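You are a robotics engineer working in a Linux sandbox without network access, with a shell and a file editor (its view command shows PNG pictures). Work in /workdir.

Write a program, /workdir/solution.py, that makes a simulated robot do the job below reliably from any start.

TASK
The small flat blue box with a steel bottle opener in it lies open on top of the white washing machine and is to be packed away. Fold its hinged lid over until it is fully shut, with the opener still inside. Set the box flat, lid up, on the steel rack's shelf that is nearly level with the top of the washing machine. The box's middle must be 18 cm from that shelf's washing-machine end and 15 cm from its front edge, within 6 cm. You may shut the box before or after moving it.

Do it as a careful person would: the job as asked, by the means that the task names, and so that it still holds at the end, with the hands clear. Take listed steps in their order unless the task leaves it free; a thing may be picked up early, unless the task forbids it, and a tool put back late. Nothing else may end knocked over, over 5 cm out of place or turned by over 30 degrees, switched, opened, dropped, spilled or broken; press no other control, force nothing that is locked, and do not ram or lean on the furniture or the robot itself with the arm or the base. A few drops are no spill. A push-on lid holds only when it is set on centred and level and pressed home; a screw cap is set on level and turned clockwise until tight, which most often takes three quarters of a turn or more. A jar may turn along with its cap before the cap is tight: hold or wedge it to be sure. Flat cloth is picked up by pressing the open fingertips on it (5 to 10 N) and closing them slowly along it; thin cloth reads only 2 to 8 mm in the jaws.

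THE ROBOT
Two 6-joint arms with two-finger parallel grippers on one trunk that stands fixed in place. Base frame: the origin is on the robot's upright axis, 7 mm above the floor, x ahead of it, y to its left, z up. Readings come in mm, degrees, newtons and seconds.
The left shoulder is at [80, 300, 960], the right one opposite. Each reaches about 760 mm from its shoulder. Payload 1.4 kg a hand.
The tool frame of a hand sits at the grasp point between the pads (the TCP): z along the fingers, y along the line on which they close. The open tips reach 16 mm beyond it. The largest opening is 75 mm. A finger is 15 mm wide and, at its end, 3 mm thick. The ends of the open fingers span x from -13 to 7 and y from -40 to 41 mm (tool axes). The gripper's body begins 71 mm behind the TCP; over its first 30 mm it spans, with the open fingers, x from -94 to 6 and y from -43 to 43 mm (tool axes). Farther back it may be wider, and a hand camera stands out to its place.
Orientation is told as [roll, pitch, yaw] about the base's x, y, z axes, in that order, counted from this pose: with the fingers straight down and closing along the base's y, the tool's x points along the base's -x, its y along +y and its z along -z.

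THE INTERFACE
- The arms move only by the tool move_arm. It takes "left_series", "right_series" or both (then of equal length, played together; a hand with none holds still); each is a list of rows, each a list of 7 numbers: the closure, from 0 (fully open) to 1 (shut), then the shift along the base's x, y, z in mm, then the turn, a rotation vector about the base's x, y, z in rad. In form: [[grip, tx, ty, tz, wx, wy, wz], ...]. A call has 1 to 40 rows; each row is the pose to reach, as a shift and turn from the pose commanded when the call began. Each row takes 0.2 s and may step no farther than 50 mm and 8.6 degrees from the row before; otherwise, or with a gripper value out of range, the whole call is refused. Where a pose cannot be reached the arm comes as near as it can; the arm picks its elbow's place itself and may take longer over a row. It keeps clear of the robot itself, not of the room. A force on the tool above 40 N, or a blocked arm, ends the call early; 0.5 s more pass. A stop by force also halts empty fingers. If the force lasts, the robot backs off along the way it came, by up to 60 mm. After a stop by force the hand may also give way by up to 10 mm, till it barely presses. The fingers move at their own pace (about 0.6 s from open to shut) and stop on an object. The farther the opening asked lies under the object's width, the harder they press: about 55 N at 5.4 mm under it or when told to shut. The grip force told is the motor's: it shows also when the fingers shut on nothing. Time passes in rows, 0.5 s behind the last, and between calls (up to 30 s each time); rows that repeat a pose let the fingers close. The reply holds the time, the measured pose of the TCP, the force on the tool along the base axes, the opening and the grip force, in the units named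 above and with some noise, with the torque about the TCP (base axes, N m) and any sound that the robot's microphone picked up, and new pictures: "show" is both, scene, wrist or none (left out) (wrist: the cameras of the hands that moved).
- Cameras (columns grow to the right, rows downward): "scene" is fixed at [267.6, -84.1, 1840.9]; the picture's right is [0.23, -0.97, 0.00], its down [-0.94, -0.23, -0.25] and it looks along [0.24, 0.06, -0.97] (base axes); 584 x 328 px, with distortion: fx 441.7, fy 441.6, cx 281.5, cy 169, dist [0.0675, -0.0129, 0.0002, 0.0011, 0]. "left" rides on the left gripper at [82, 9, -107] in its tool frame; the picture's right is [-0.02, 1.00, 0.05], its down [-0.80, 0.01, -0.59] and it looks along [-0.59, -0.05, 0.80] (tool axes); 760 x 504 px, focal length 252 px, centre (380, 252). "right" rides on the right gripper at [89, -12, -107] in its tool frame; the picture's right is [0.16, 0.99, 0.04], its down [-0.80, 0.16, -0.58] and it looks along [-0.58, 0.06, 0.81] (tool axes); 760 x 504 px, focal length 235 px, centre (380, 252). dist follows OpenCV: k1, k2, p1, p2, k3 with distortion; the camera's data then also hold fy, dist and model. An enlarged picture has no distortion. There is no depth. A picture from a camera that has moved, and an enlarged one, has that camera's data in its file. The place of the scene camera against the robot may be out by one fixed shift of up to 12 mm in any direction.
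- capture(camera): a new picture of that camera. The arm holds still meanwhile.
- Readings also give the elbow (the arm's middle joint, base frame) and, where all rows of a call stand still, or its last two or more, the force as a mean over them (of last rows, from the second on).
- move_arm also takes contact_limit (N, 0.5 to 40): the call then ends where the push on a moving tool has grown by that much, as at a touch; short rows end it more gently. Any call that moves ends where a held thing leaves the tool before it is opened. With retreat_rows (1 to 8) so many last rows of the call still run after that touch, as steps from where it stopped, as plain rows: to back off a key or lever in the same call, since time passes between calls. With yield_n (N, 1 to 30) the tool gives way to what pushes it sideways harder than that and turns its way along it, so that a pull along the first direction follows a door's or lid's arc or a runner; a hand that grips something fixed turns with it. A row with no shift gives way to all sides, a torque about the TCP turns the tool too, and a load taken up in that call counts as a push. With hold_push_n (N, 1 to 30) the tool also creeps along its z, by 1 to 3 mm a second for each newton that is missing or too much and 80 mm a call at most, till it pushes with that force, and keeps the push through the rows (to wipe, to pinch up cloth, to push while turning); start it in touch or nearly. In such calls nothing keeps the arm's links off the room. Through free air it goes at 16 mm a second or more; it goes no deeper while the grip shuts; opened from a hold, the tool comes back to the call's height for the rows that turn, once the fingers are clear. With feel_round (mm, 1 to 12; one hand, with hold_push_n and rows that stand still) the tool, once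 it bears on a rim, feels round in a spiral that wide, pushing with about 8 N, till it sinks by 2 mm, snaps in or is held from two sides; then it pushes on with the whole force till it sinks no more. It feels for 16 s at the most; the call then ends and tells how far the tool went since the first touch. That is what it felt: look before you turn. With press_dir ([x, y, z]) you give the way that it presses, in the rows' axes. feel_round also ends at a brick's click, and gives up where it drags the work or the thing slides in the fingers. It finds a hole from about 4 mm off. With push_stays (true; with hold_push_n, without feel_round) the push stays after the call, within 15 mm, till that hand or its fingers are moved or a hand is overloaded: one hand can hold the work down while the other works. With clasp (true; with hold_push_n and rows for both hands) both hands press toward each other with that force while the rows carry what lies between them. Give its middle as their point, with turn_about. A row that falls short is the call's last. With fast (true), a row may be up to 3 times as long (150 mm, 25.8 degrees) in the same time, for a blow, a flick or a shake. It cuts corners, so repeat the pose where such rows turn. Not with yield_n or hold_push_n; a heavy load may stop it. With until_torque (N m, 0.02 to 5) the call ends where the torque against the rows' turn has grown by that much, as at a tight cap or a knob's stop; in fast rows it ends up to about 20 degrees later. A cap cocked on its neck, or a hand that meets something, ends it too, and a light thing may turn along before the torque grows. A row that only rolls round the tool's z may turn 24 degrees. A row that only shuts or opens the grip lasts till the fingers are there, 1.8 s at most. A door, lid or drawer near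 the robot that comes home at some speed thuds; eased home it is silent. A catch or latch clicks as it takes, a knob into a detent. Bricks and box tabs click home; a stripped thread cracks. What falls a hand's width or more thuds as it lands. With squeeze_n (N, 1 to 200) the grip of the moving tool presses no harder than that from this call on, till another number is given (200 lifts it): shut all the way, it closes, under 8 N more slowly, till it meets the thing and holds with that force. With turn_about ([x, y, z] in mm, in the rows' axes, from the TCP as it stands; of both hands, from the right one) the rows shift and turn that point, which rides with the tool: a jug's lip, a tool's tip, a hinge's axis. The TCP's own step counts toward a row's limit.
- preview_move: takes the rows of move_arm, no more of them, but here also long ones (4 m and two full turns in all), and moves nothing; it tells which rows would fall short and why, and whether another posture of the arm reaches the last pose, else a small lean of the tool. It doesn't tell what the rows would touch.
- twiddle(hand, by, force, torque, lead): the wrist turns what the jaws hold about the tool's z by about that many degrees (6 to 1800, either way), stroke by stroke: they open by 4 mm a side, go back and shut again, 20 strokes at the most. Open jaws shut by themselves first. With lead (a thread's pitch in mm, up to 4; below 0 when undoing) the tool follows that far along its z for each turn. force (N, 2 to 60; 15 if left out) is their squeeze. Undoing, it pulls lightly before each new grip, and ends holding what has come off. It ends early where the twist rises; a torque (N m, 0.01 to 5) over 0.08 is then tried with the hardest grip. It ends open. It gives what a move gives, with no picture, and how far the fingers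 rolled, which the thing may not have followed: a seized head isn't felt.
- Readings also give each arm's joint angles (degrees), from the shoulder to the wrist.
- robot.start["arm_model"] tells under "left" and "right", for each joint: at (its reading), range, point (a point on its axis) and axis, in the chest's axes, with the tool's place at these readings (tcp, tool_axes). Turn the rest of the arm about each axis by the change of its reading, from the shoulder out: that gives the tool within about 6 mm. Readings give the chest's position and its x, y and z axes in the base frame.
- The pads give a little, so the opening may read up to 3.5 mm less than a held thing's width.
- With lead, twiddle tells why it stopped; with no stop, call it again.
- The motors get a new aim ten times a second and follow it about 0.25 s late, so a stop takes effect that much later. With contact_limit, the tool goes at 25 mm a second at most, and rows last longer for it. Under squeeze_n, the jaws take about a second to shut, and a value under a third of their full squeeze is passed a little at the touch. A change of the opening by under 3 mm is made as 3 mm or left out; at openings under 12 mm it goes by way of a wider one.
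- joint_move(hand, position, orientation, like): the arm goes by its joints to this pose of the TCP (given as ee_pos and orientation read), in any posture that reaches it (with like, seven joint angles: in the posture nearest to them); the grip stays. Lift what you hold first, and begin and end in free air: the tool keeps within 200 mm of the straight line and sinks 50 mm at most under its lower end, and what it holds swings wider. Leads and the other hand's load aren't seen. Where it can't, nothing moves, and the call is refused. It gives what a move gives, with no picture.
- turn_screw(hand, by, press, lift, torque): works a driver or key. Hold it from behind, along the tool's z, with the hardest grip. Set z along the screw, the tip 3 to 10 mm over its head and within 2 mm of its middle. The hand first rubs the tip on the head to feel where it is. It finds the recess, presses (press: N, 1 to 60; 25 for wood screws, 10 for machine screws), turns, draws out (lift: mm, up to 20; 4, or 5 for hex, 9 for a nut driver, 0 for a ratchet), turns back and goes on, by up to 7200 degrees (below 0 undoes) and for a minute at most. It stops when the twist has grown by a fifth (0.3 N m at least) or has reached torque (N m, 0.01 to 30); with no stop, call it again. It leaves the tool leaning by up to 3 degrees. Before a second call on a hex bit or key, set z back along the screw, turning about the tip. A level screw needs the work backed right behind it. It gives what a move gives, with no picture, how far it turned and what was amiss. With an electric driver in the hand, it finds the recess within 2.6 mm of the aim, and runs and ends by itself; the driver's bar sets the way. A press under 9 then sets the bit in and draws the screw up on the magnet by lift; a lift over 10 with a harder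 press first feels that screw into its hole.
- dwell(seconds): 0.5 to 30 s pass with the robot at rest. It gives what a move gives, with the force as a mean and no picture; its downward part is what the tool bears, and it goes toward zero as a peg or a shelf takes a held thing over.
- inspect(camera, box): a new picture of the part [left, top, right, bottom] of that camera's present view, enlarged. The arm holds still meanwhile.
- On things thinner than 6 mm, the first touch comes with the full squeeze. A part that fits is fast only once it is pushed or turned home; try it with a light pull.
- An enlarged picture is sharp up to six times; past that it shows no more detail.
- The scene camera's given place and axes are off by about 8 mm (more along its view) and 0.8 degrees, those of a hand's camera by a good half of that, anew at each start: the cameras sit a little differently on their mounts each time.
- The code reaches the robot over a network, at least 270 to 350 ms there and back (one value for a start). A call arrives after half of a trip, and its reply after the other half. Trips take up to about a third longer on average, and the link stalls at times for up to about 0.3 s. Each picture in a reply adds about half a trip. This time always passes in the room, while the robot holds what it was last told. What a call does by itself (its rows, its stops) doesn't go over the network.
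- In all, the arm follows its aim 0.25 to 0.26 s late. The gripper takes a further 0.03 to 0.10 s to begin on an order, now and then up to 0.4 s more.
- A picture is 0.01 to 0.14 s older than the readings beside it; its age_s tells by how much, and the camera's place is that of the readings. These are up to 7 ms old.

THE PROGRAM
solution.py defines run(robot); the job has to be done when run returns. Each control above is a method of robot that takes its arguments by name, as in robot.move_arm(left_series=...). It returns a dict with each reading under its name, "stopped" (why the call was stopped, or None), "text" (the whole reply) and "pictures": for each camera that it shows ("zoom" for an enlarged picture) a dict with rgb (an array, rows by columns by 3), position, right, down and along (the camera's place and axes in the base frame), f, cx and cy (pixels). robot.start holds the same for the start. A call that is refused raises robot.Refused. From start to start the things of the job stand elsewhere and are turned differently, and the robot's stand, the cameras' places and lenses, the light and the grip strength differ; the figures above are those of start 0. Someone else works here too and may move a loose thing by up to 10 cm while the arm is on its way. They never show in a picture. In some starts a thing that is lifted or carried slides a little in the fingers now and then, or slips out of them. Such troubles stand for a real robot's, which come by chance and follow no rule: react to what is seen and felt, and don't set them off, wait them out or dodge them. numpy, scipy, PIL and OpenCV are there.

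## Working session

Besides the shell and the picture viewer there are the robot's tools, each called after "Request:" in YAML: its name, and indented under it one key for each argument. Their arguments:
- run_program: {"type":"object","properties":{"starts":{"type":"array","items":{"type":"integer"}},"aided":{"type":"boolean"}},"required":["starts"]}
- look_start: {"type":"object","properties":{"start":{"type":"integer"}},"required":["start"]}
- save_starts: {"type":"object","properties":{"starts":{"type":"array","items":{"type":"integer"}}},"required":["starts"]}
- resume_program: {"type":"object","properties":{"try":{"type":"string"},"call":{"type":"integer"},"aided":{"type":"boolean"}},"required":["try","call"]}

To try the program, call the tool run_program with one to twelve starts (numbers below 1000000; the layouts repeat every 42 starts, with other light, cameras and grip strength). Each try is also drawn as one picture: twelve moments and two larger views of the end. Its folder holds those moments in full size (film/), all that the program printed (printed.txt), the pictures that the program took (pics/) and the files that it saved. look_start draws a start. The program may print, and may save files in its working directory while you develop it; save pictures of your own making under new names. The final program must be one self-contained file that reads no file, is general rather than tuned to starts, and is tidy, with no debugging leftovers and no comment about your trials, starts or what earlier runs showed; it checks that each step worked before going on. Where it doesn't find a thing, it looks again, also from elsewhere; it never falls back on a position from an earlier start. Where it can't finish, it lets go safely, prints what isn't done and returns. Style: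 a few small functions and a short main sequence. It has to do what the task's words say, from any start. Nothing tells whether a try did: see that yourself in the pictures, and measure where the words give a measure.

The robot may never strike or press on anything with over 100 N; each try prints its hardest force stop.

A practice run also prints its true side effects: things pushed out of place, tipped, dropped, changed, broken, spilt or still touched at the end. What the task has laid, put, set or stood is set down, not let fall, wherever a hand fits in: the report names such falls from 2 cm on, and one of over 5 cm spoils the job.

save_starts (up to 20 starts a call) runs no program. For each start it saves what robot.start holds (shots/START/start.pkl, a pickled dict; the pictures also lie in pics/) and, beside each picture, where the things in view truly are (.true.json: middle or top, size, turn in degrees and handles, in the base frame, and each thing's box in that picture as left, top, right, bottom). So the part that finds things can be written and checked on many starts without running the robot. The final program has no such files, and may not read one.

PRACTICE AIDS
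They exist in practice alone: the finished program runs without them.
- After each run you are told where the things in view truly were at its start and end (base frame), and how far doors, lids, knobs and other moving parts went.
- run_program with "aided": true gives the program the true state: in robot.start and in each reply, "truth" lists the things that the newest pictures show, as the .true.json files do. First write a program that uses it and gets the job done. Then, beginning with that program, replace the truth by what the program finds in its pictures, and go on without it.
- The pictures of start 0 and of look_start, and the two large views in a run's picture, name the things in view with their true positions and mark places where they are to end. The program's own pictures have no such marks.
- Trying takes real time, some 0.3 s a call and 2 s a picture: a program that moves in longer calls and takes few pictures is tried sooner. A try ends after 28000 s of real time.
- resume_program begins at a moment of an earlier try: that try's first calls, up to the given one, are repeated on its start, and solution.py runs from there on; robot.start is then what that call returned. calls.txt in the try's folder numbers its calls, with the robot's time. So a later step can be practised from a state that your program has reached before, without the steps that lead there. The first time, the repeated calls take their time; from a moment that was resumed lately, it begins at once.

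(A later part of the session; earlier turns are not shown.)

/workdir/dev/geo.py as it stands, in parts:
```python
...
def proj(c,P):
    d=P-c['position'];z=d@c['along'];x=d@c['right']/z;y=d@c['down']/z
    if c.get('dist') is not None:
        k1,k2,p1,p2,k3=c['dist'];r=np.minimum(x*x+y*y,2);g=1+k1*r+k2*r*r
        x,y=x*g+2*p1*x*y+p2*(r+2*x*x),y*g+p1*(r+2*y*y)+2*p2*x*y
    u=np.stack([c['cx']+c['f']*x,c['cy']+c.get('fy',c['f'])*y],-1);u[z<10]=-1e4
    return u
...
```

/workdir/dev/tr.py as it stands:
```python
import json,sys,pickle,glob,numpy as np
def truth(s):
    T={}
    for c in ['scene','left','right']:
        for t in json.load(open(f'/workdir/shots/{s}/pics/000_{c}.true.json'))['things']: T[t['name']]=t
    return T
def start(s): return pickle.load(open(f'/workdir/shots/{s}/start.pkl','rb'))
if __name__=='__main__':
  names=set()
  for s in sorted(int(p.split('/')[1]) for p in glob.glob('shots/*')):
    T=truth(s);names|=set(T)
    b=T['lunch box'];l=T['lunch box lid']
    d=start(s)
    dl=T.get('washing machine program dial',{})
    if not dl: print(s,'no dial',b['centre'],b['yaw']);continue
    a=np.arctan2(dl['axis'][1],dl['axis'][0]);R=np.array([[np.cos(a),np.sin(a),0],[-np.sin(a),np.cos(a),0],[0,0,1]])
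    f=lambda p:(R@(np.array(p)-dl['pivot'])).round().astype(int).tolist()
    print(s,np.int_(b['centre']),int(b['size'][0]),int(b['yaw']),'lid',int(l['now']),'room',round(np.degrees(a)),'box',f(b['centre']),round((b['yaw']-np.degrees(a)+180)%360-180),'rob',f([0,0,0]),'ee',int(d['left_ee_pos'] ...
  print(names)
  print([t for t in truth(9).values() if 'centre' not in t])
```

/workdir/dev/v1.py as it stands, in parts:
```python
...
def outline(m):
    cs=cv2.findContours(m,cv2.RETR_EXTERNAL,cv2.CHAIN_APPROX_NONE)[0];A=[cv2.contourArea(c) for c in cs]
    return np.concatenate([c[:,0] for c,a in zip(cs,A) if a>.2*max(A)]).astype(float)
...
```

View /workdir/dev/m1.png

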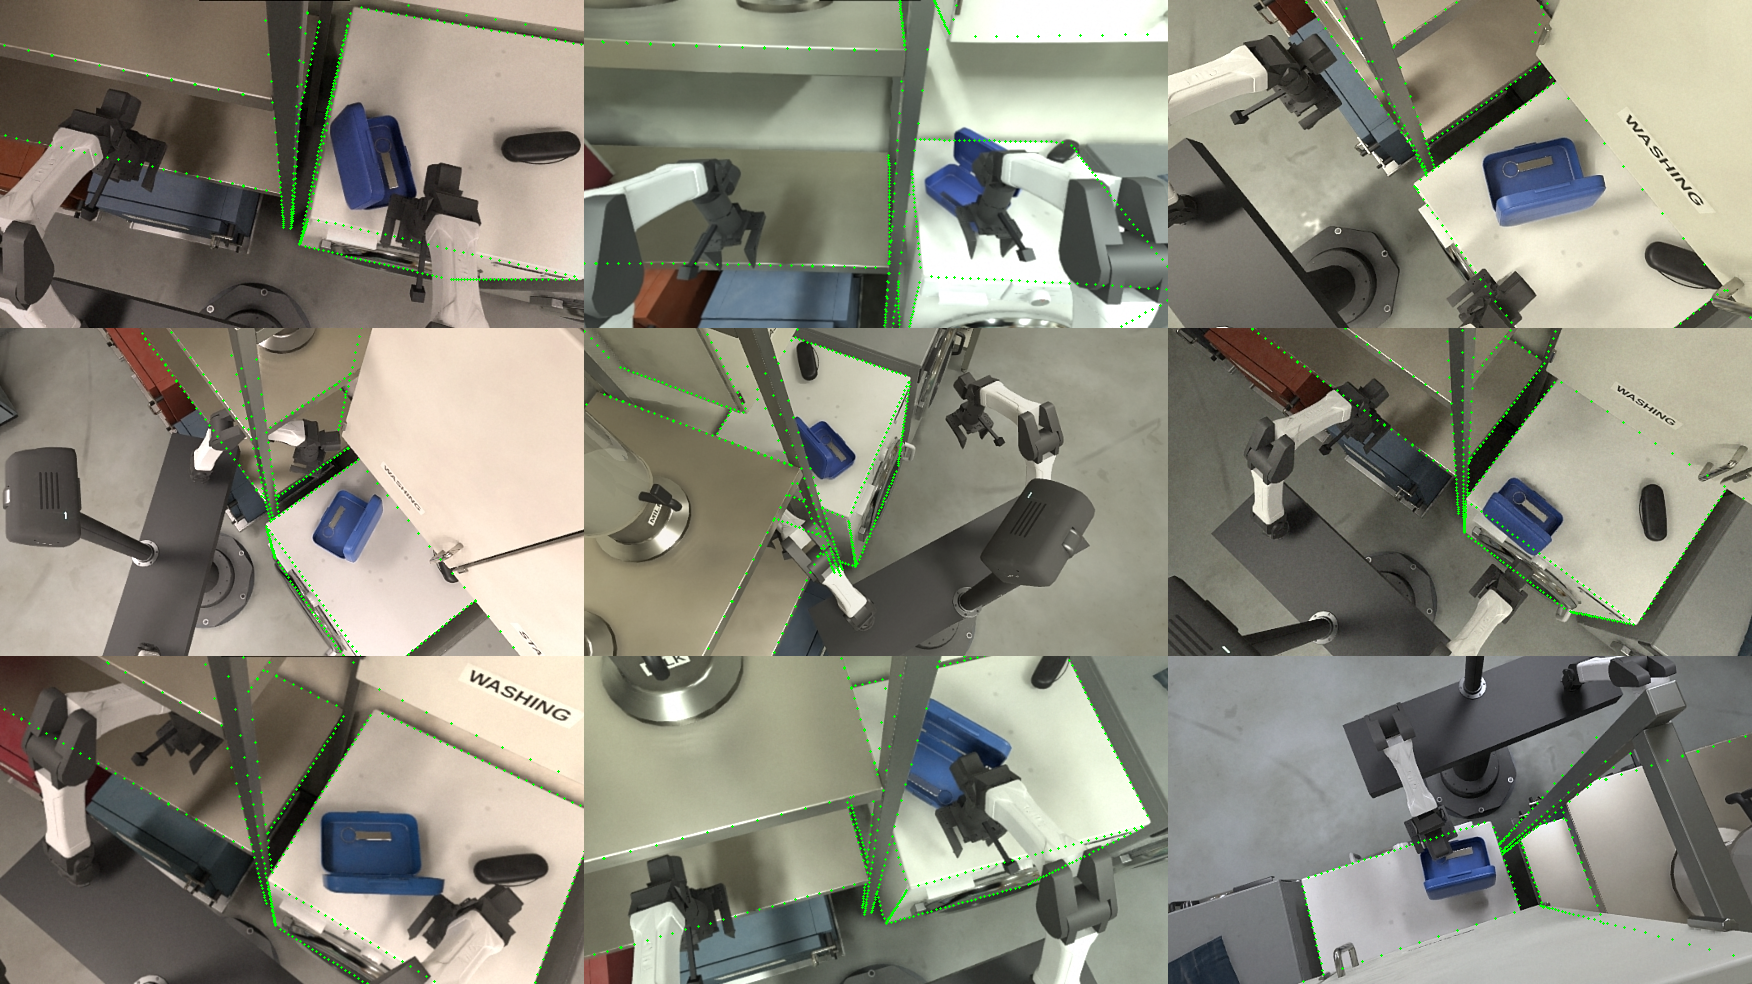

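```bash
cd /workdir/dev
cat > p1.py <<'E'
"""Packs the blue box away on the steel rack.

Shut, the box is too thick for the jaws. So it is carried open, past the rack's post, and set
down on the way for a new grip where one grip doesn't reach. On the shelf its lid is folded over
and pressed till the catch clicks. The robot looks at the box before every step.

Lengths are in mm and angles in degrees. Poses are 4 x 4 matrices in the base frame. Most
functions take whole arrays of poses or of joint angles.
"""
import itertools
from dataclasses import dataclass, replace

import cv2
import numpy as np
from numpy.linalg import inv, norm
from scipy.ndimage import map_coordinates
from scipy.optimize import least_squares, minimize
from scipy.spatial.transform import Rotation

X, Y, Z = 0, 1, 2
RNG = np.random.default_rng(0)

# The furniture as blocks (two opposite corners) in the room's frame, whose origin is the shelf's
# front corner at the washing machine's end, with x toward the wall and y along the shelf.
MACHINE_TOP = 70
FURNITURE = np.array([
    [[0, -30, -770], [30, 0, 1000]],                # the rack's front post
    [[0, 0, -35], [508, 1880, 0]],                  # the shelf
    [[-52, -676, -770], [505, -76, MACHINE_TOP]],   # the washing machine
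    [[0, 0, 551], [508, 1880, 586]],                # the shelf above
    [[189, -1270, 546], [550, -97, 1250]]], float)  # the wall cupboard
OBSTACLES = np.array([
    [[-12, -42, -770], [42, 12, 1000]],             # the front post, with room to spare
    *FURNITURE[1:],
    [[466, -42, -770], [520, 12, 1000]],            # the rear post
    [[-95, -676, -770], [-52, -100, 30]],           # the machine's controls
    [[-80, -1300, -770], [505, -470, 115]],         # what lies on the machine's far side
    [[0, 600, 0], [508, 1880, 300]]], float)        # what stands farther along the shelf
SHELF_HEIGHT = 780                                  # roughly; where the search for it begins
GOAL = np.array([150., 180 - 15, 0])                # the shelf's end taken at its post's middle

# The box at size 1, from the middle of its underside, with x along the hinge and y toward it.
HALF_LENGTH, HALF_WIDTH, RIM, TOP, CORNER = 102, 67, 42, 72, 26
HINGE = np.array([0, 69, 43.3])
WIDE_OPEN = 105


class Setback(Exception):
    """A step has not worked."""


# ---------------------------------------------------------------- geometry

def turn(axis, angle):
    i, j = (axis + 1) % 3, (axis + 2) % 3
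    pose = np.tile(np.eye(4), np.shape(angle) + (1, 1))
    pose[..., i, i] = pose[..., j, j] = np.cos(np.radians(angle))
    pose[..., j, i] = np.sin(np.radians(angle))
    pose[..., i, j] = -pose[..., j, i]
    return pose


def shift(x, y, z):
    pose = np.tile(np.eye(4), np.broadcast(x, y, z).shape + (1, 1))
    pose[..., X, 3], pose[..., Y, 3], pose[..., Z, 3] = x, y, z
    return pose


def about(point, rotation):
    return shift(*point) @ rotation @ shift(*-point)


def apply(pose, points):
    return points @ np.swapaxes(pose[..., :3, :3], -1, -2) + pose[..., None, :3, 3]


def level(place):
    """The level pose of a place (x, y, z, yaw)."""
    x, y, z, yaw = np.moveaxis(np.asarray(place, float), -1, 0)
    return shift(x, y, z) @ turn(Z, yaw)


def place_of(pose):
    return np.r_[pose[:3, 3], np.degrees(np.arctan2(pose[Y, X], pose[X, X]))]


def grid(*values):
    return np.array(list(itertools.product(*values)), float)


def wrap(angle):
    return (angle + 180) % 360 - 180


@dataclass
class Box:
    pose: np.ndarray
    size: float
    lid: float

    def lid_pose(self):
        """The frame that turns with the lid and is the box's own when it is shut."""
        return self.pose @ about(HINGE * self.size, turn(X, -self.lid))

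    def points(self, of_base, of_lid):
        return apply(self.pose, of_base * self.size), apply(self.lid_pose(), of_lid * self.size)


E
cat > p2.py <<'E'
# ---------------------------------------------------------------- seeing

def project(picture, points):
    """The pixels at which points show."""
    x, y, depth = ((points - picture["position"]) @ picture[a] for a in ("right", "down", "along"))
    x, y = x / np.maximum(depth, 1), y / np.maximum(depth, 1)
    k1, k2 = picture.get("dist", (0, 0))[:2]
    r2 = np.minimum(x * x + y * y, 2)
    scale = picture["f"] * (1 + k1 * r2 + k2 * r2 * r2)
    return np.stack([picture["cx"] + scale * x, picture["cy"] + scale * y], -1)


def cast(picture, pixels, height):
    """Where the rays through these pixels come down to a height."""
    rays = (pixels - [picture["cx"], picture["cy"]]) / picture["f"] @ \
        np.array([picture["right"], picture["down"]]) + picture["along"]
    drop = height - picture["position"][Z]
    return picture["position"] + rays * drop / np.minimum(rays[..., Z:], -0.01)


def blue_outline(picture):
    """Pixels round the deep blue patches that may lie within the robot's reach."""
    colour = np.log(cv2.GaussianBlur(np.float32(picture["rgb"]), (0, 0), 0.8) + 10)
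    blue = colour[..., 2] - colour[..., :2].mean(-1)
    blue -= np.median(blue[blue < np.percentile(blue, 25) + 0.15])
    mask = cv2.morphologyEx(np.uint8(blue > 0.3), cv2.MORPH_OPEN, np.ones((3, 3)))
    count, labels, stats, middles = cv2.connectedComponentsWithStats(mask)
    patches = [i for i in range(1, count) if stats[i, cv2.CC_STAT_AREA] > 150
               and np.percentile(blue[labels == i], 80) > 0.45
               and norm(cast(picture, middles[i], 900)[:2] - [450, 0]) < 750]
    if not patches:
        raise Setback("the box is not in view")
    mask = np.uint8(np.isin(labels, patches))
    pixels = np.concatenate(cv2.findContours(mask, cv2.RETR_EXTERNAL, cv2.CHAIN_APPROX_NONE)[0])
    pixels = pixels[((pixels > 1) & (pixels < np.array(mask.shape[::-1]) - 2)).all(-1)]
    return pixels[::len(pixels) // 300 + 1].astype(float)


def shell(*rings):
    """Points on a tray with round corners; each ring is its inset and its height."""
    angles = np.radians(grid((0, 90, 180, 270), np.linspace(1, 89, 5)).sum(1))
    out = np.c_[np.cos(angles), np.sin(angles)]
    centres = np.sign(out) * [HALF_LENGTH - CORNER, HALF_WIDTH - CORNER]
    loops = np.array([np.c_[centres + out * (CORNER - inset), 0 * angles + z] for inset, z in rings])
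    return np.linspace(loops, np.roll(loops, 1, 1), 3, endpoint=False).reshape(-1, 3)


SHELLS = shell((10, 0), (8, 2), (0, RIM)), shell((0, RIM + 1), (0, 58), (4, 68), (14, TOP))


def outside(picture, box, pixels):
    """How far each pixel lies outside the box's silhouette."""
    distance = np.full(len(pixels), 999.)
    for points in box.points(*SHELLS):
        points = points[(points - picture["position"]) @ picture["along"] > 15]
        if len(points) > 9:
            hull = project(picture, points)
            hull = hull[cv2.convexHull(np.float32(hull), returnPoints=False)[:, 0]]
            normals = (np.roll(hull, -1, 0) - hull)[:, ::-1] * [1, -1]
            normals /= norm(normals, axis=1, keepdims=True)
            distance = np.minimum(distance, (pixels @ normals.T - (normals * hull).sum(1)).max(1))
    return distance


@dataclass
class Sighting:
    box: Box            # standing level
    seen: np.ndarray    # its pose by the camera's given axes, which are a little askew
    match: float        # the share of the blue outline that the box explains


def fit_box(picture, pixels, guess, spread):
    """Fits the box to an outline. spread: how far x, y, z, yaw, the camera's two tilts, the size
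    and the lid's angle may be from the guess."""
    def sight(x):
        x = x * spread
        box = Box(level(place_of(guess.pose) + x[:4]), guess.size + x[6], guess.lid + x[7])
        return box, about(picture["position"], turn(X, x[4]) @ turn(Y, x[5])) @ box.pose

    def errors(x):
        box, seen = sight(x)
        return outside(picture, replace(box, pose=seen), pixels)

    def costs(x, reach):
        error = errors(x)
        return np.r_[error / np.hypot(1, error / np.where(error > 0, reach, reach / 3)), 3 * x]

    x = np.zeros(8)
    for reach in (60, 15, 4):
        x = least_squares(costs, x, args=(reach,), max_nfev=12, ftol=1e-3).x
    return Sighting(*sight(x), np.mean(abs(errors(x)) < 2))


def search_box(picture, heights, size, spread):
    """Finds the box wherever it stands at one of these heights, however it is turned."""
    pixels = blue_outline(picture)
    guesses = []
    for height, lid, yaw in grid(heights, (2, 75, WIDE_OPEN), range(0, 360, 15)):
        box = Box(level([0, 0, height, yaw]), size, lid)
        middle = np.concatenate(box.points(*SHELLS)).mean(0)
        box.pose = shift(*cast(picture, pixels.mean(0), middle[Z]) - middle) @ box.pose
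        guesses.append(box)
    guesses.sort(key=lambda box: np.sqrt(abs(outside(picture, box, pixels))).mean())
    fits = [fit_box(picture, pixels, guess, spread) for guess in guesses[:20]]
    return max(fits, key=lambda fit: fit.match * (-5 < fit.box.lid < WIDE_OPEN + 7))


def furniture_edges():
    """Pairs of neighbouring points on the furniture's edges round the place of work."""
    pairs = []
    for block, axis in itertools.product(FURNITURE, (X, Y, Z)):
        points = grid(*(np.arange(*block[:, a], 30) if a == axis else block[:, a] for a in range(3)))
        points = points[((points > [-99, -700, -150]) & (points < [520, 600, 700])).all(1)]
        pairs.append([points, points + np.eye(3)[axis]])
    return np.concatenate(pairs, 1)


def edge_maps(picture, blur):
    """How clearly each pixel lies on an edge, for each of twelve directions of the edge."""
    grey = cv2.GaussianBlur(np.log(np.float32(picture["rgb"]).mean(-1) + 15), (0, 0), 0.8)
    down, right = np.gradient(grey)
    off = np.arctan2(down, right) - np.radians(np.arange(0, 181, 15))[:, None, None]
    maps = np.tanh(np.sqrt(np.hypot(down, right) / 0.08)) * (np.sin(off) ** 16 - 0.2)
    return np.array([cv2.GaussianBlur(m, (0, 0), blur) for m in maps])


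def edge_score(picture, maps, edges, rooms):
    here, there = (project(picture, apply(rooms, points)) for points in edges)
    right, down = np.moveaxis(there - here, -1, 0)
    direction = np.degrees(np.arctan2(down, right)) % 180 / 15
    return map_coordinates(maps, [direction, here[..., 1], here[..., 0]], order=1).sum(-1)


def find_room(picture):
    """The room's frame, from the furniture's edges round the box in a scene picture, and the
    turn that sets the scene camera's axes right."""
    spot = cast(picture, blue_outline(picture).mean(0), SHELF_HEIGHT + MACHINE_TOP + 60)
    edges, maps = furniture_edges(), [edge_maps(picture, blur) for blur in (4, 2, 0.7)]
    places = grid(range(-420, 40, 20), range(40, 600, 20), [0], [0])
    rooms = level(grid([spot[X]], [spot[Y]], [SHELF_HEIGHT], range(-75, 76, 3)))[:, None] @ level(places)
    scores = np.array([edge_score(picture, maps[0], edges[:, ::2], row) for row in rooms]).ravel()
    rooms, fits = rooms.reshape(-1, 4, 4), []
    for _ in range(6):
        room, x = rooms[scores.argmax()], np.zeros(6)
        scores[norm((rooms - room) * [400, 0, 0, 1], axis=(1, 2)) < 35] = -np.inf

        def seen(x):
            return room @ level(x[:4] * [40, 40, 18, 4]) @ turn(X, x[4]) @ turn(Y, x[5])
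        for sharper in maps:
            fit = minimize(lambda x: 0.3 * x @ x - edge_score(picture, sharper, edges, seen(x)), x,
                           method="L-BFGS-B", options={"eps": 1e-3, "maxiter": 25})
            x = fit.x
        fits.append((fit.fun, seen(x)))
    cost, room = min(fits, key=lambda fit: fit[0])
    tilt = np.degrees(room[:2, Z])
    righting = about(picture["position"], turn(X, tilt[Y]) @ turn(Y, -tilt[X]))
    return level(place_of(righting @ room)), righting, sorted(round(f[0]) for f in fits)


E
cat > t_room.py <<'E'
import os;os.environ['OMP_NUM_THREADS']=os.environ['OPENBLAS_NUM_THREADS']='1'
exec(open('p1.py').read()+open('p2.py').read())
import geo,time,sys
from multiprocessing import Pool
np.set_printoptions(suppress=True,linewidth=200)
def true_room(s):
    o,a=geo.room(s);return shift(*o)@turn(Z,np.degrees(a))@shift(52,374,4)
def one(s):
    t=time.time();pic=geo.start(s)['pictures']['scene'];room,fix,sc=find_room(pic)
    return s,place_of(inv(true_room(s))@room).round(1),place_of(inv(true_room(s))@inv(fix)@room).round(1),sc,round(time.time()-t,1)
if __name__=='__main__':
    R=Pool(2).map(one,range(60))
    for r in R:
        if norm(r[1][:2])>25 or r[3][0]>-35 or abs(r[1][3])>1.5: print(*r)
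    for k in (1,2): E=np.array([r[k] for r in R]);print(np.median(E,0),E.std(0).round(1),np.median(abs(E),0))
    print(np.mean([r[-1] for r in R]),np.median([r[3][0] for r in R]))
E
time python3 t_room.py
```

```text
0 [-12.7 -68.4   4.1  -1.3] [ -7.3 -90.4   5.4  -1.3] [-101, -98, -92, -86, -77, -57] 3.9
3 [ -0.2  -8.7 -18.4  -5.9] [ 22.   15.4 -12.6  -5.9] [-72, -70, -69, -60, -41, -36] 3.7
4 [ 23.7 -15.9  14.5   0.6] [35.9 -1.2 17.5  0.6] [-68, -60, -52, -48, -47, -45] 3.7
8 [-458.3  -57.5  -32.    58.5] [-477.8  -59.6  -24.5   58.6] [-59, -58, -56, -55, -55, -55] 3.8
11 [  4.8 -35.5  34.7  -1.7] [ 11.1 -15.5  39.3  -1.7] [-73, -66, -47, -47, -40, -37] 3.7
13 [ 8.8  6.3 -2.8 -3.6] [10.5 38.8  8.1 -3.6] [-82, -66, -65, -59, -55, -47] 3.3
15 [-76.2 -39.2   8.3   5.4] [-75.3 -39.3   8.4   5.4] [-117, -117, -113, -112, -93, -87] 4.1
23 [ 1.8 13.6  6.7 -1.8] [ 3.6 14.3  6.9 -1.8] [-81, -79, -79, -75, -64, -62] 3.7
24 [-496.7   12.7  -19.9   61.8] [-500.4    9.3  -19.    61.8] [-57, -55, -49, -43, -40, -40] 3.9
28 [  1.9 -14.8   5.9   2.7] [ -1.4 -16.6   5.7   2.7] [-72, -71, -70, -67, -55, -33] 3.7
29 [ 12.6 -33.9  20.4   0.3] [ 8.5  3.8 32.9  0.3] [-88, -73, -72, -62, -60, -58] 3.9
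38 [ 71.  -42.7  -2.6  -8.9] [ 81.2 -60.8  -2.2  -8.9] [-56, -54, -53, -49, -47, -29] 3.7
40 [ 44.2 -33.3   3.4  -9. ] [ 42.7 -39.7   3.3  -9. ] [-77, -74, -73, -73, -69, -56] 3.6
42 [ 27.  -24.    7.7  -0.5] [ 15.2 -43.5   7.1  -0.5] [-85, -75, -74, -73, -71, -66] 4.3
46 [208.  175.1   8.6 -90.4] [266.3 150.9   2.2 -90.4] [-120, -119, -76, -74, -70, -69] 4.3
47 [-463.8  -71.9  -14.7   60.9] [-466.1  -60.9  -10.8   60.9] [-70, -70, -69, -63, -59, -58] 4.0
51 [22.2 12.4  5.  -0.2] [-10.4  15.7   8.3  -0.2] [-66, -62, -61, -58, -40, -34] 3.6
52 [-14.4 -71.6  25.6   1.9] [ -6.3 -28.1  28.3   1.9] [-88, -87, -85, -83, -81, -49] 3.8
[ 0.5 -4.8  3.4 -0.3] [109.   31.6  12.7  18. ] [ 6.4 10.8  7.5  0.7]
[ 3.25  2.9   5.3  -0.3 ] [113.4  30.5  13.1  18. ] [8.25 9.15 8.4  0.7 ]
3.7933333333333334 -81.5
real	2m1.451s
user	3m44.168s
sys	0m1.510s
```

```bash
cd /workdir && ls && ls dev && cat dev/p1.py && cat dev/p2.py
```

```text
dev
pics
runs
shots
solution.py
start0
X.npy
body.py
e1.py
e2.py
e3.py
geo.py
k2.py
kin.py
m1.png
m2.png
mont.py
ov.py
p1.py
p2.py
rect.py
show.py
t_room.py
tr.py
v1.py
v2.py
"""Packs the blue box away on the steel rack.

Shut, the box is too thick for the jaws. So it is carried open, past the rack's post, and set
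down on the way for a new grip where one grip doesn't reach. On the shelf its lid is folded over
and pressed till the catch clicks. The robot looks at the box before every step.

Lengths are in mm and angles in degrees. Poses are 4 x 4 matrices in the base frame. Most
functions take whole arrays of poses or of joint angles.
"""
import itertools
from dataclasses import dataclass, replace

import cv2
import numpy as np
from numpy.linalg import inv, norm
from scipy.ndimage import map_coordinates
from scipy.optimize import least_squares, minimize
from scipy.spatial.transform import Rotation

X, Y, Z = 0, 1, 2
RNG = np.random.default_rng(0)

# The furniture as blocks (two opposite corners) in the room's frame, whose origin is the shelf's
# front corner at the washing machine's end, with x toward the wall and y along the shelf.
MACHINE_TOP = 70
FURNITURE = np.array([
    [[0, -30, -770], [30, 0, 1000]],                # the rack's front post
    [[0, 0, -35], [508, 1880, 0]],                  # the shelf
    [[-52, -676, -770], [505, -76, MACHINE_TOP]],   # the washing machine
    [[0, 0, 551], [508, 1880, 586]],                # the shelf above
    [[189, -1270, 546], [550, -97, 1250]]], float)  # the wall cupboard
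OBSTACLES = np.array([
    [[-12, -42, -770], [42, 12, 1000]],             # the front post, with room to spare
    *FURNITURE[1:],
    [[466, -42, -770], [520, 12, 1000]],            # the rear post
    [[-95, -676, -770], [-52, -100, 30]],           # the machine's controls
    [[-80, -1300, -770], [505, -470, 115]],         # what lies on the machine's far side
    [[0, 600, 0], [508, 1880, 300]]], float)        # what stands farther along the shelf
SHELF_HEIGHT = 780                                  # roughly; where the search for it begins
GOAL = np.array([150., 180 - 15, 0])                # the shelf's end taken at its post's middle

# The box at size 1, from the middle of its underside, with x along the hinge and y toward it.
HALF_LENGTH, HALF_WIDTH, RIM, TOP, CORNER = 102, 67, 42, 72, 26
HINGE = np.array([0, 69, 43.3])
WIDE_OPEN = 105


class Setback(Exception):
    """A step has not worked."""


# ---------------------------------------------------------------- geometry

def turn(axis, angle):
    i, j = (axis + 1) % 3, (axis + 2) % 3
    pose = np.tile(np.eye(4), np.shape(angle) + (1, 1))
    pose[..., i, i] = pose[..., j, j] = np.cos(np.radians(angle))
    pose[..., j, i] = np.sin(np.radians(angle))
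    pose[..., i, j] = -pose[..., j, i]
    return pose


def shift(x, y, z):
    pose = np.tile(np.eye(4), np.broadcast(x, y, z).shape + (1, 1))
    pose[..., X, 3], pose[..., Y, 3], pose[..., Z, 3] = x, y, z
    return pose


def about(point, rotation):
    return shift(*point) @ rotation @ shift(*-point)


def apply(pose, points):
    return points @ np.swapaxes(pose[..., :3, :3], -1, -2) + pose[..., None, :3, 3]


def level(place):
    """The level pose of a place (x, y, z, yaw)."""
    x, y, z, yaw = np.moveaxis(np.asarray(place, float), -1, 0)
    return shift(x, y, z) @ turn(Z, yaw)


def place_of(pose):
    return np.r_[pose[:3, 3], np.degrees(np.arctan2(pose[Y, X], pose[X, X]))]


def grid(*values):
    return np.array(list(itertools.product(*values)), float)


def wrap(angle):
    return (angle + 180) % 360 - 180


@dataclass
class Box:
    pose: np.ndarray
    size: float
    lid: float

    def lid_pose(self):
        """The frame that turns with the lid and is the box's own when it is shut."""
        return self.pose @ about(HINGE * self.size, turn(X, -self.lid))

    def points(self, of_base, of_lid):
        return apply(self.pose, of_base * self.size), apply(self.lid_pose(), of_lid * self.size)


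# ---------------------------------------------------------------- seeing

def project(picture, points):
    """The pixels at which points show."""
    x, y, depth = ((points - picture["position"]) @ picture[a] for a in ("right", "down", "along"))
    x, y = x / np.maximum(depth, 1), y / np.maximum(depth, 1)
    k1, k2 = picture.get("dist", (0, 0))[:2]
    r2 = np.minimum(x * x + y * y, 2)
    scale = picture["f"] * (1 + k1 * r2 + k2 * r2 * r2)
    return np.stack([picture["cx"] + scale * x, picture["cy"] + scale * y], -1)


def cast(picture, pixels, height):
    """Where the rays through these pixels come down to a height."""
    rays = (pixels - [picture["cx"], picture["cy"]]) / picture["f"] @ \
        np.array([picture["right"], picture["down"]]) + picture["along"]
    drop = height - picture["position"][Z]
    return picture["position"] + rays * drop / np.minimum(rays[..., Z:], -0.01)


def blue_outline(picture):
    """Pixels round the deep blue patches that may lie within the robot's reach."""
    colour = np.log(cv2.GaussianBlur(np.float32(picture["rgb"]), (0, 0), 0.8) + 10)
    blue = colour[..., 2] - colour[..., :2].mean(-1)
    blue -= np.median(blue[blue < np.percentile(blue, 25) + 0.15])
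    mask = cv2.morphologyEx(np.uint8(blue > 0.3), cv2.MORPH_OPEN, np.ones((3, 3)))
    count, labels, stats, middles = cv2.connectedComponentsWithStats(mask)
    patches = [i for i in range(1, count) if stats[i, cv2.CC_STAT_AREA] > 150
               and np.percentile(blue[labels == i], 80) > 0.45
               and norm(cast(picture, middles[i], 900)[:2] - [450, 0]) < 750]
    if not patches:
        raise Setback("the box is not in view")
    mask = np.uint8(np.isin(labels, patches))
    pixels = np.concatenate(cv2.findContours(mask, cv2.RETR_EXTERNAL, cv2.CHAIN_APPROX_NONE)[0])
    pixels = pixels[((pixels > 1) & (pixels < np.array(mask.shape[::-1]) - 2)).all(-1)]
    return pixels[::len(pixels) // 300 + 1].astype(float)


def shell(*rings):
    """Points on a tray with round corners; each ring is its inset and its height."""
    angles = np.radians(grid((0, 90, 180, 270), np.linspace(1, 89, 5)).sum(1))
    out = np.c_[np.cos(angles), np.sin(angles)]
    centres = np.sign(out) * [HALF_LENGTH - CORNER, HALF_WIDTH - CORNER]
    loops = np.array([np.c_[centres + out * (CORNER - inset), 0 * angles + z] for inset, z in rings])
    return np.linspace(loops, np.roll(loops, 1, 1), 3, endpoint=False).reshape(-1, 3)


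SHELLS = shell((10, 0), (8, 2), (0, RIM)), shell((0, RIM + 1), (0, 58), (4, 68), (14, TOP))


def outside(picture, box, pixels):
    """How far each pixel lies outside the box's silhouette."""
    distance = np.full(len(pixels), 999.)
    for points in box.points(*SHELLS):
        points = points[(points - picture["position"]) @ picture["along"] > 15]
        if len(points) > 9:
            hull = project(picture, points)
            hull = hull[cv2.convexHull(np.float32(hull), returnPoints=False)[:, 0]]
            normals = (np.roll(hull, -1, 0) - hull)[:, ::-1] * [1, -1]
            normals /= norm(normals, axis=1, keepdims=True)
            distance = np.minimum(distance, (pixels @ normals.T - (normals * hull).sum(1)).max(1))
    return distance


@dataclass
class Sighting:
    box: Box            # standing level
    seen: np.ndarray    # its pose by the camera's given axes, which are a little askew
    match: float        # the share of the blue outline that the box explains


def fit_box(picture, pixels, guess, spread):
    """Fits the box to an outline. spread: how far x, y, z, yaw, the camera's two tilts, the size
    and the lid's angle may be from the guess."""
    def sight(x):
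        x = x * spread
        box = Box(level(place_of(guess.pose) + x[:4]), guess.size + x[6], guess.lid + x[7])
        return box, about(picture["position"], turn(X, x[4]) @ turn(Y, x[5])) @ box.pose

    def errors(x):
        box, seen = sight(x)
        return outside(picture, replace(box, pose=seen), pixels)

    def costs(x, reach):
        error = errors(x)
        return np.r_[error / np.hypot(1, error / np.where(error > 0, reach, reach / 3)), 3 * x]

    x = np.zeros(8)
    for reach in (60, 15, 4):
        x = least_squares(costs, x, args=(reach,), max_nfev=12, ftol=1e-3).x
    return Sighting(*sight(x), np.mean(abs(errors(x)) < 2))


def search_box(picture, heights, size, spread):
    """Finds the box wherever it stands at one of these heights, however it is turned."""
    pixels = blue_outline(picture)
    guesses = []
    for height, lid, yaw in grid(heights, (2, 75, WIDE_OPEN), range(0, 360, 15)):
        box = Box(level([0, 0, height, yaw]), size, lid)
        middle = np.concatenate(box.points(*SHELLS)).mean(0)
        box.pose = shift(*cast(picture, pixels.mean(0), middle[Z]) - middle) @ box.pose
        guesses.append(box)
    guesses.sort(key=lambda box: np.sqrt(abs(outside(picture, box, pixels))).mean())
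    fits = [fit_box(picture, pixels, guess, spread) for guess in guesses[:20]]
    return max(fits, key=lambda fit: fit.match * (-5 < fit.box.lid < WIDE_OPEN + 7))


def furniture_edges():
    """Pairs of neighbouring points on the furniture's edges round the place of work."""
    pairs = []
    for block, axis in itertools.product(FURNITURE, (X, Y, Z)):
        points = grid(*(np.arange(*block[:, a], 30) if a == axis else block[:, a] for a in range(3)))
        points = points[((points > [-99, -700, -150]) & (points < [520, 600, 700])).all(1)]
        pairs.append([points, points + np.eye(3)[axis]])
    return np.concatenate(pairs, 1)


def edge_maps(picture, blur):
    """How clearly each pixel lies on an edge, for each of twelve directions of the edge."""
    grey = cv2.GaussianBlur(np.log(np.float32(picture["rgb"]).mean(-1) + 15), (0, 0), 0.8)
    down, right = np.gradient(grey)
    off = np.arctan2(down, right) - np.radians(np.arange(0, 181, 15))[:, None, None]
    maps = np.tanh(np.sqrt(np.hypot(down, right) / 0.08)) * (np.sin(off) ** 16 - 0.2)
    return np.array([cv2.GaussianBlur(m, (0, 0), blur) for m in maps])


def edge_score(picture, maps, edges, rooms):
    here, there = (project(picture, apply(rooms, points)) for points in edges)
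    right, down = np.moveaxis(there - here, -1, 0)
    direction = np.degrees(np.arctan2(down, right)) % 180 / 15
    return map_coordinates(maps, [direction, here[..., 1], here[..., 0]], order=1).sum(-1)


def find_room(picture):
    """The room's frame, from the furniture's edges round the box in a scene picture, and the
    turn that sets the scene camera's axes right."""
    spot = cast(picture, blue_outline(picture).mean(0), SHELF_HEIGHT + MACHINE_TOP + 60)
    edges, maps = furniture_edges(), [edge_maps(picture, blur) for blur in (4, 2, 0.7)]
    places = grid(range(-420, 40, 20), range(40, 600, 20), [0], [0])
    rooms = level(grid([spot[X]], [spot[Y]], [SHELF_HEIGHT], range(-75, 76, 3)))[:, None] @ level(places)
    scores = np.array([edge_score(picture, maps[0], edges[:, ::2], row) for row in rooms]).ravel()
    rooms, fits = rooms.reshape(-1, 4, 4), []
    for _ in range(6):
        room, x = rooms[scores.argmax()], np.zeros(6)
        scores[norm((rooms - room) * [400, 0, 0, 1], axis=(1, 2)) < 35] = -np.inf

        def seen(x):
            return room @ level(x[:4] * [40, 40, 18, 4]) @ turn(X, x[4]) @ turn(Y, x[5])
        for sharper in maps:
            fit = minimize(lambda x: 0.3 * x @ x - edge_score(picture, sharper, edges, seen(x)), x,
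                           method="L-BFGS-B", options={"eps": 1e-3, "maxiter": 25})
            x = fit.x
        fits.append((fit.fun, seen(x)))
    cost, room = min(fits, key=lambda fit: fit[0])
    tilt = np.degrees(room[:2, Z])
    righting = about(picture["position"], turn(X, tilt[Y]) @ turn(Y, -tilt[X]))
    return level(place_of(righting @ room)), righting, sorted(round(f[0]) for f in fits)
```

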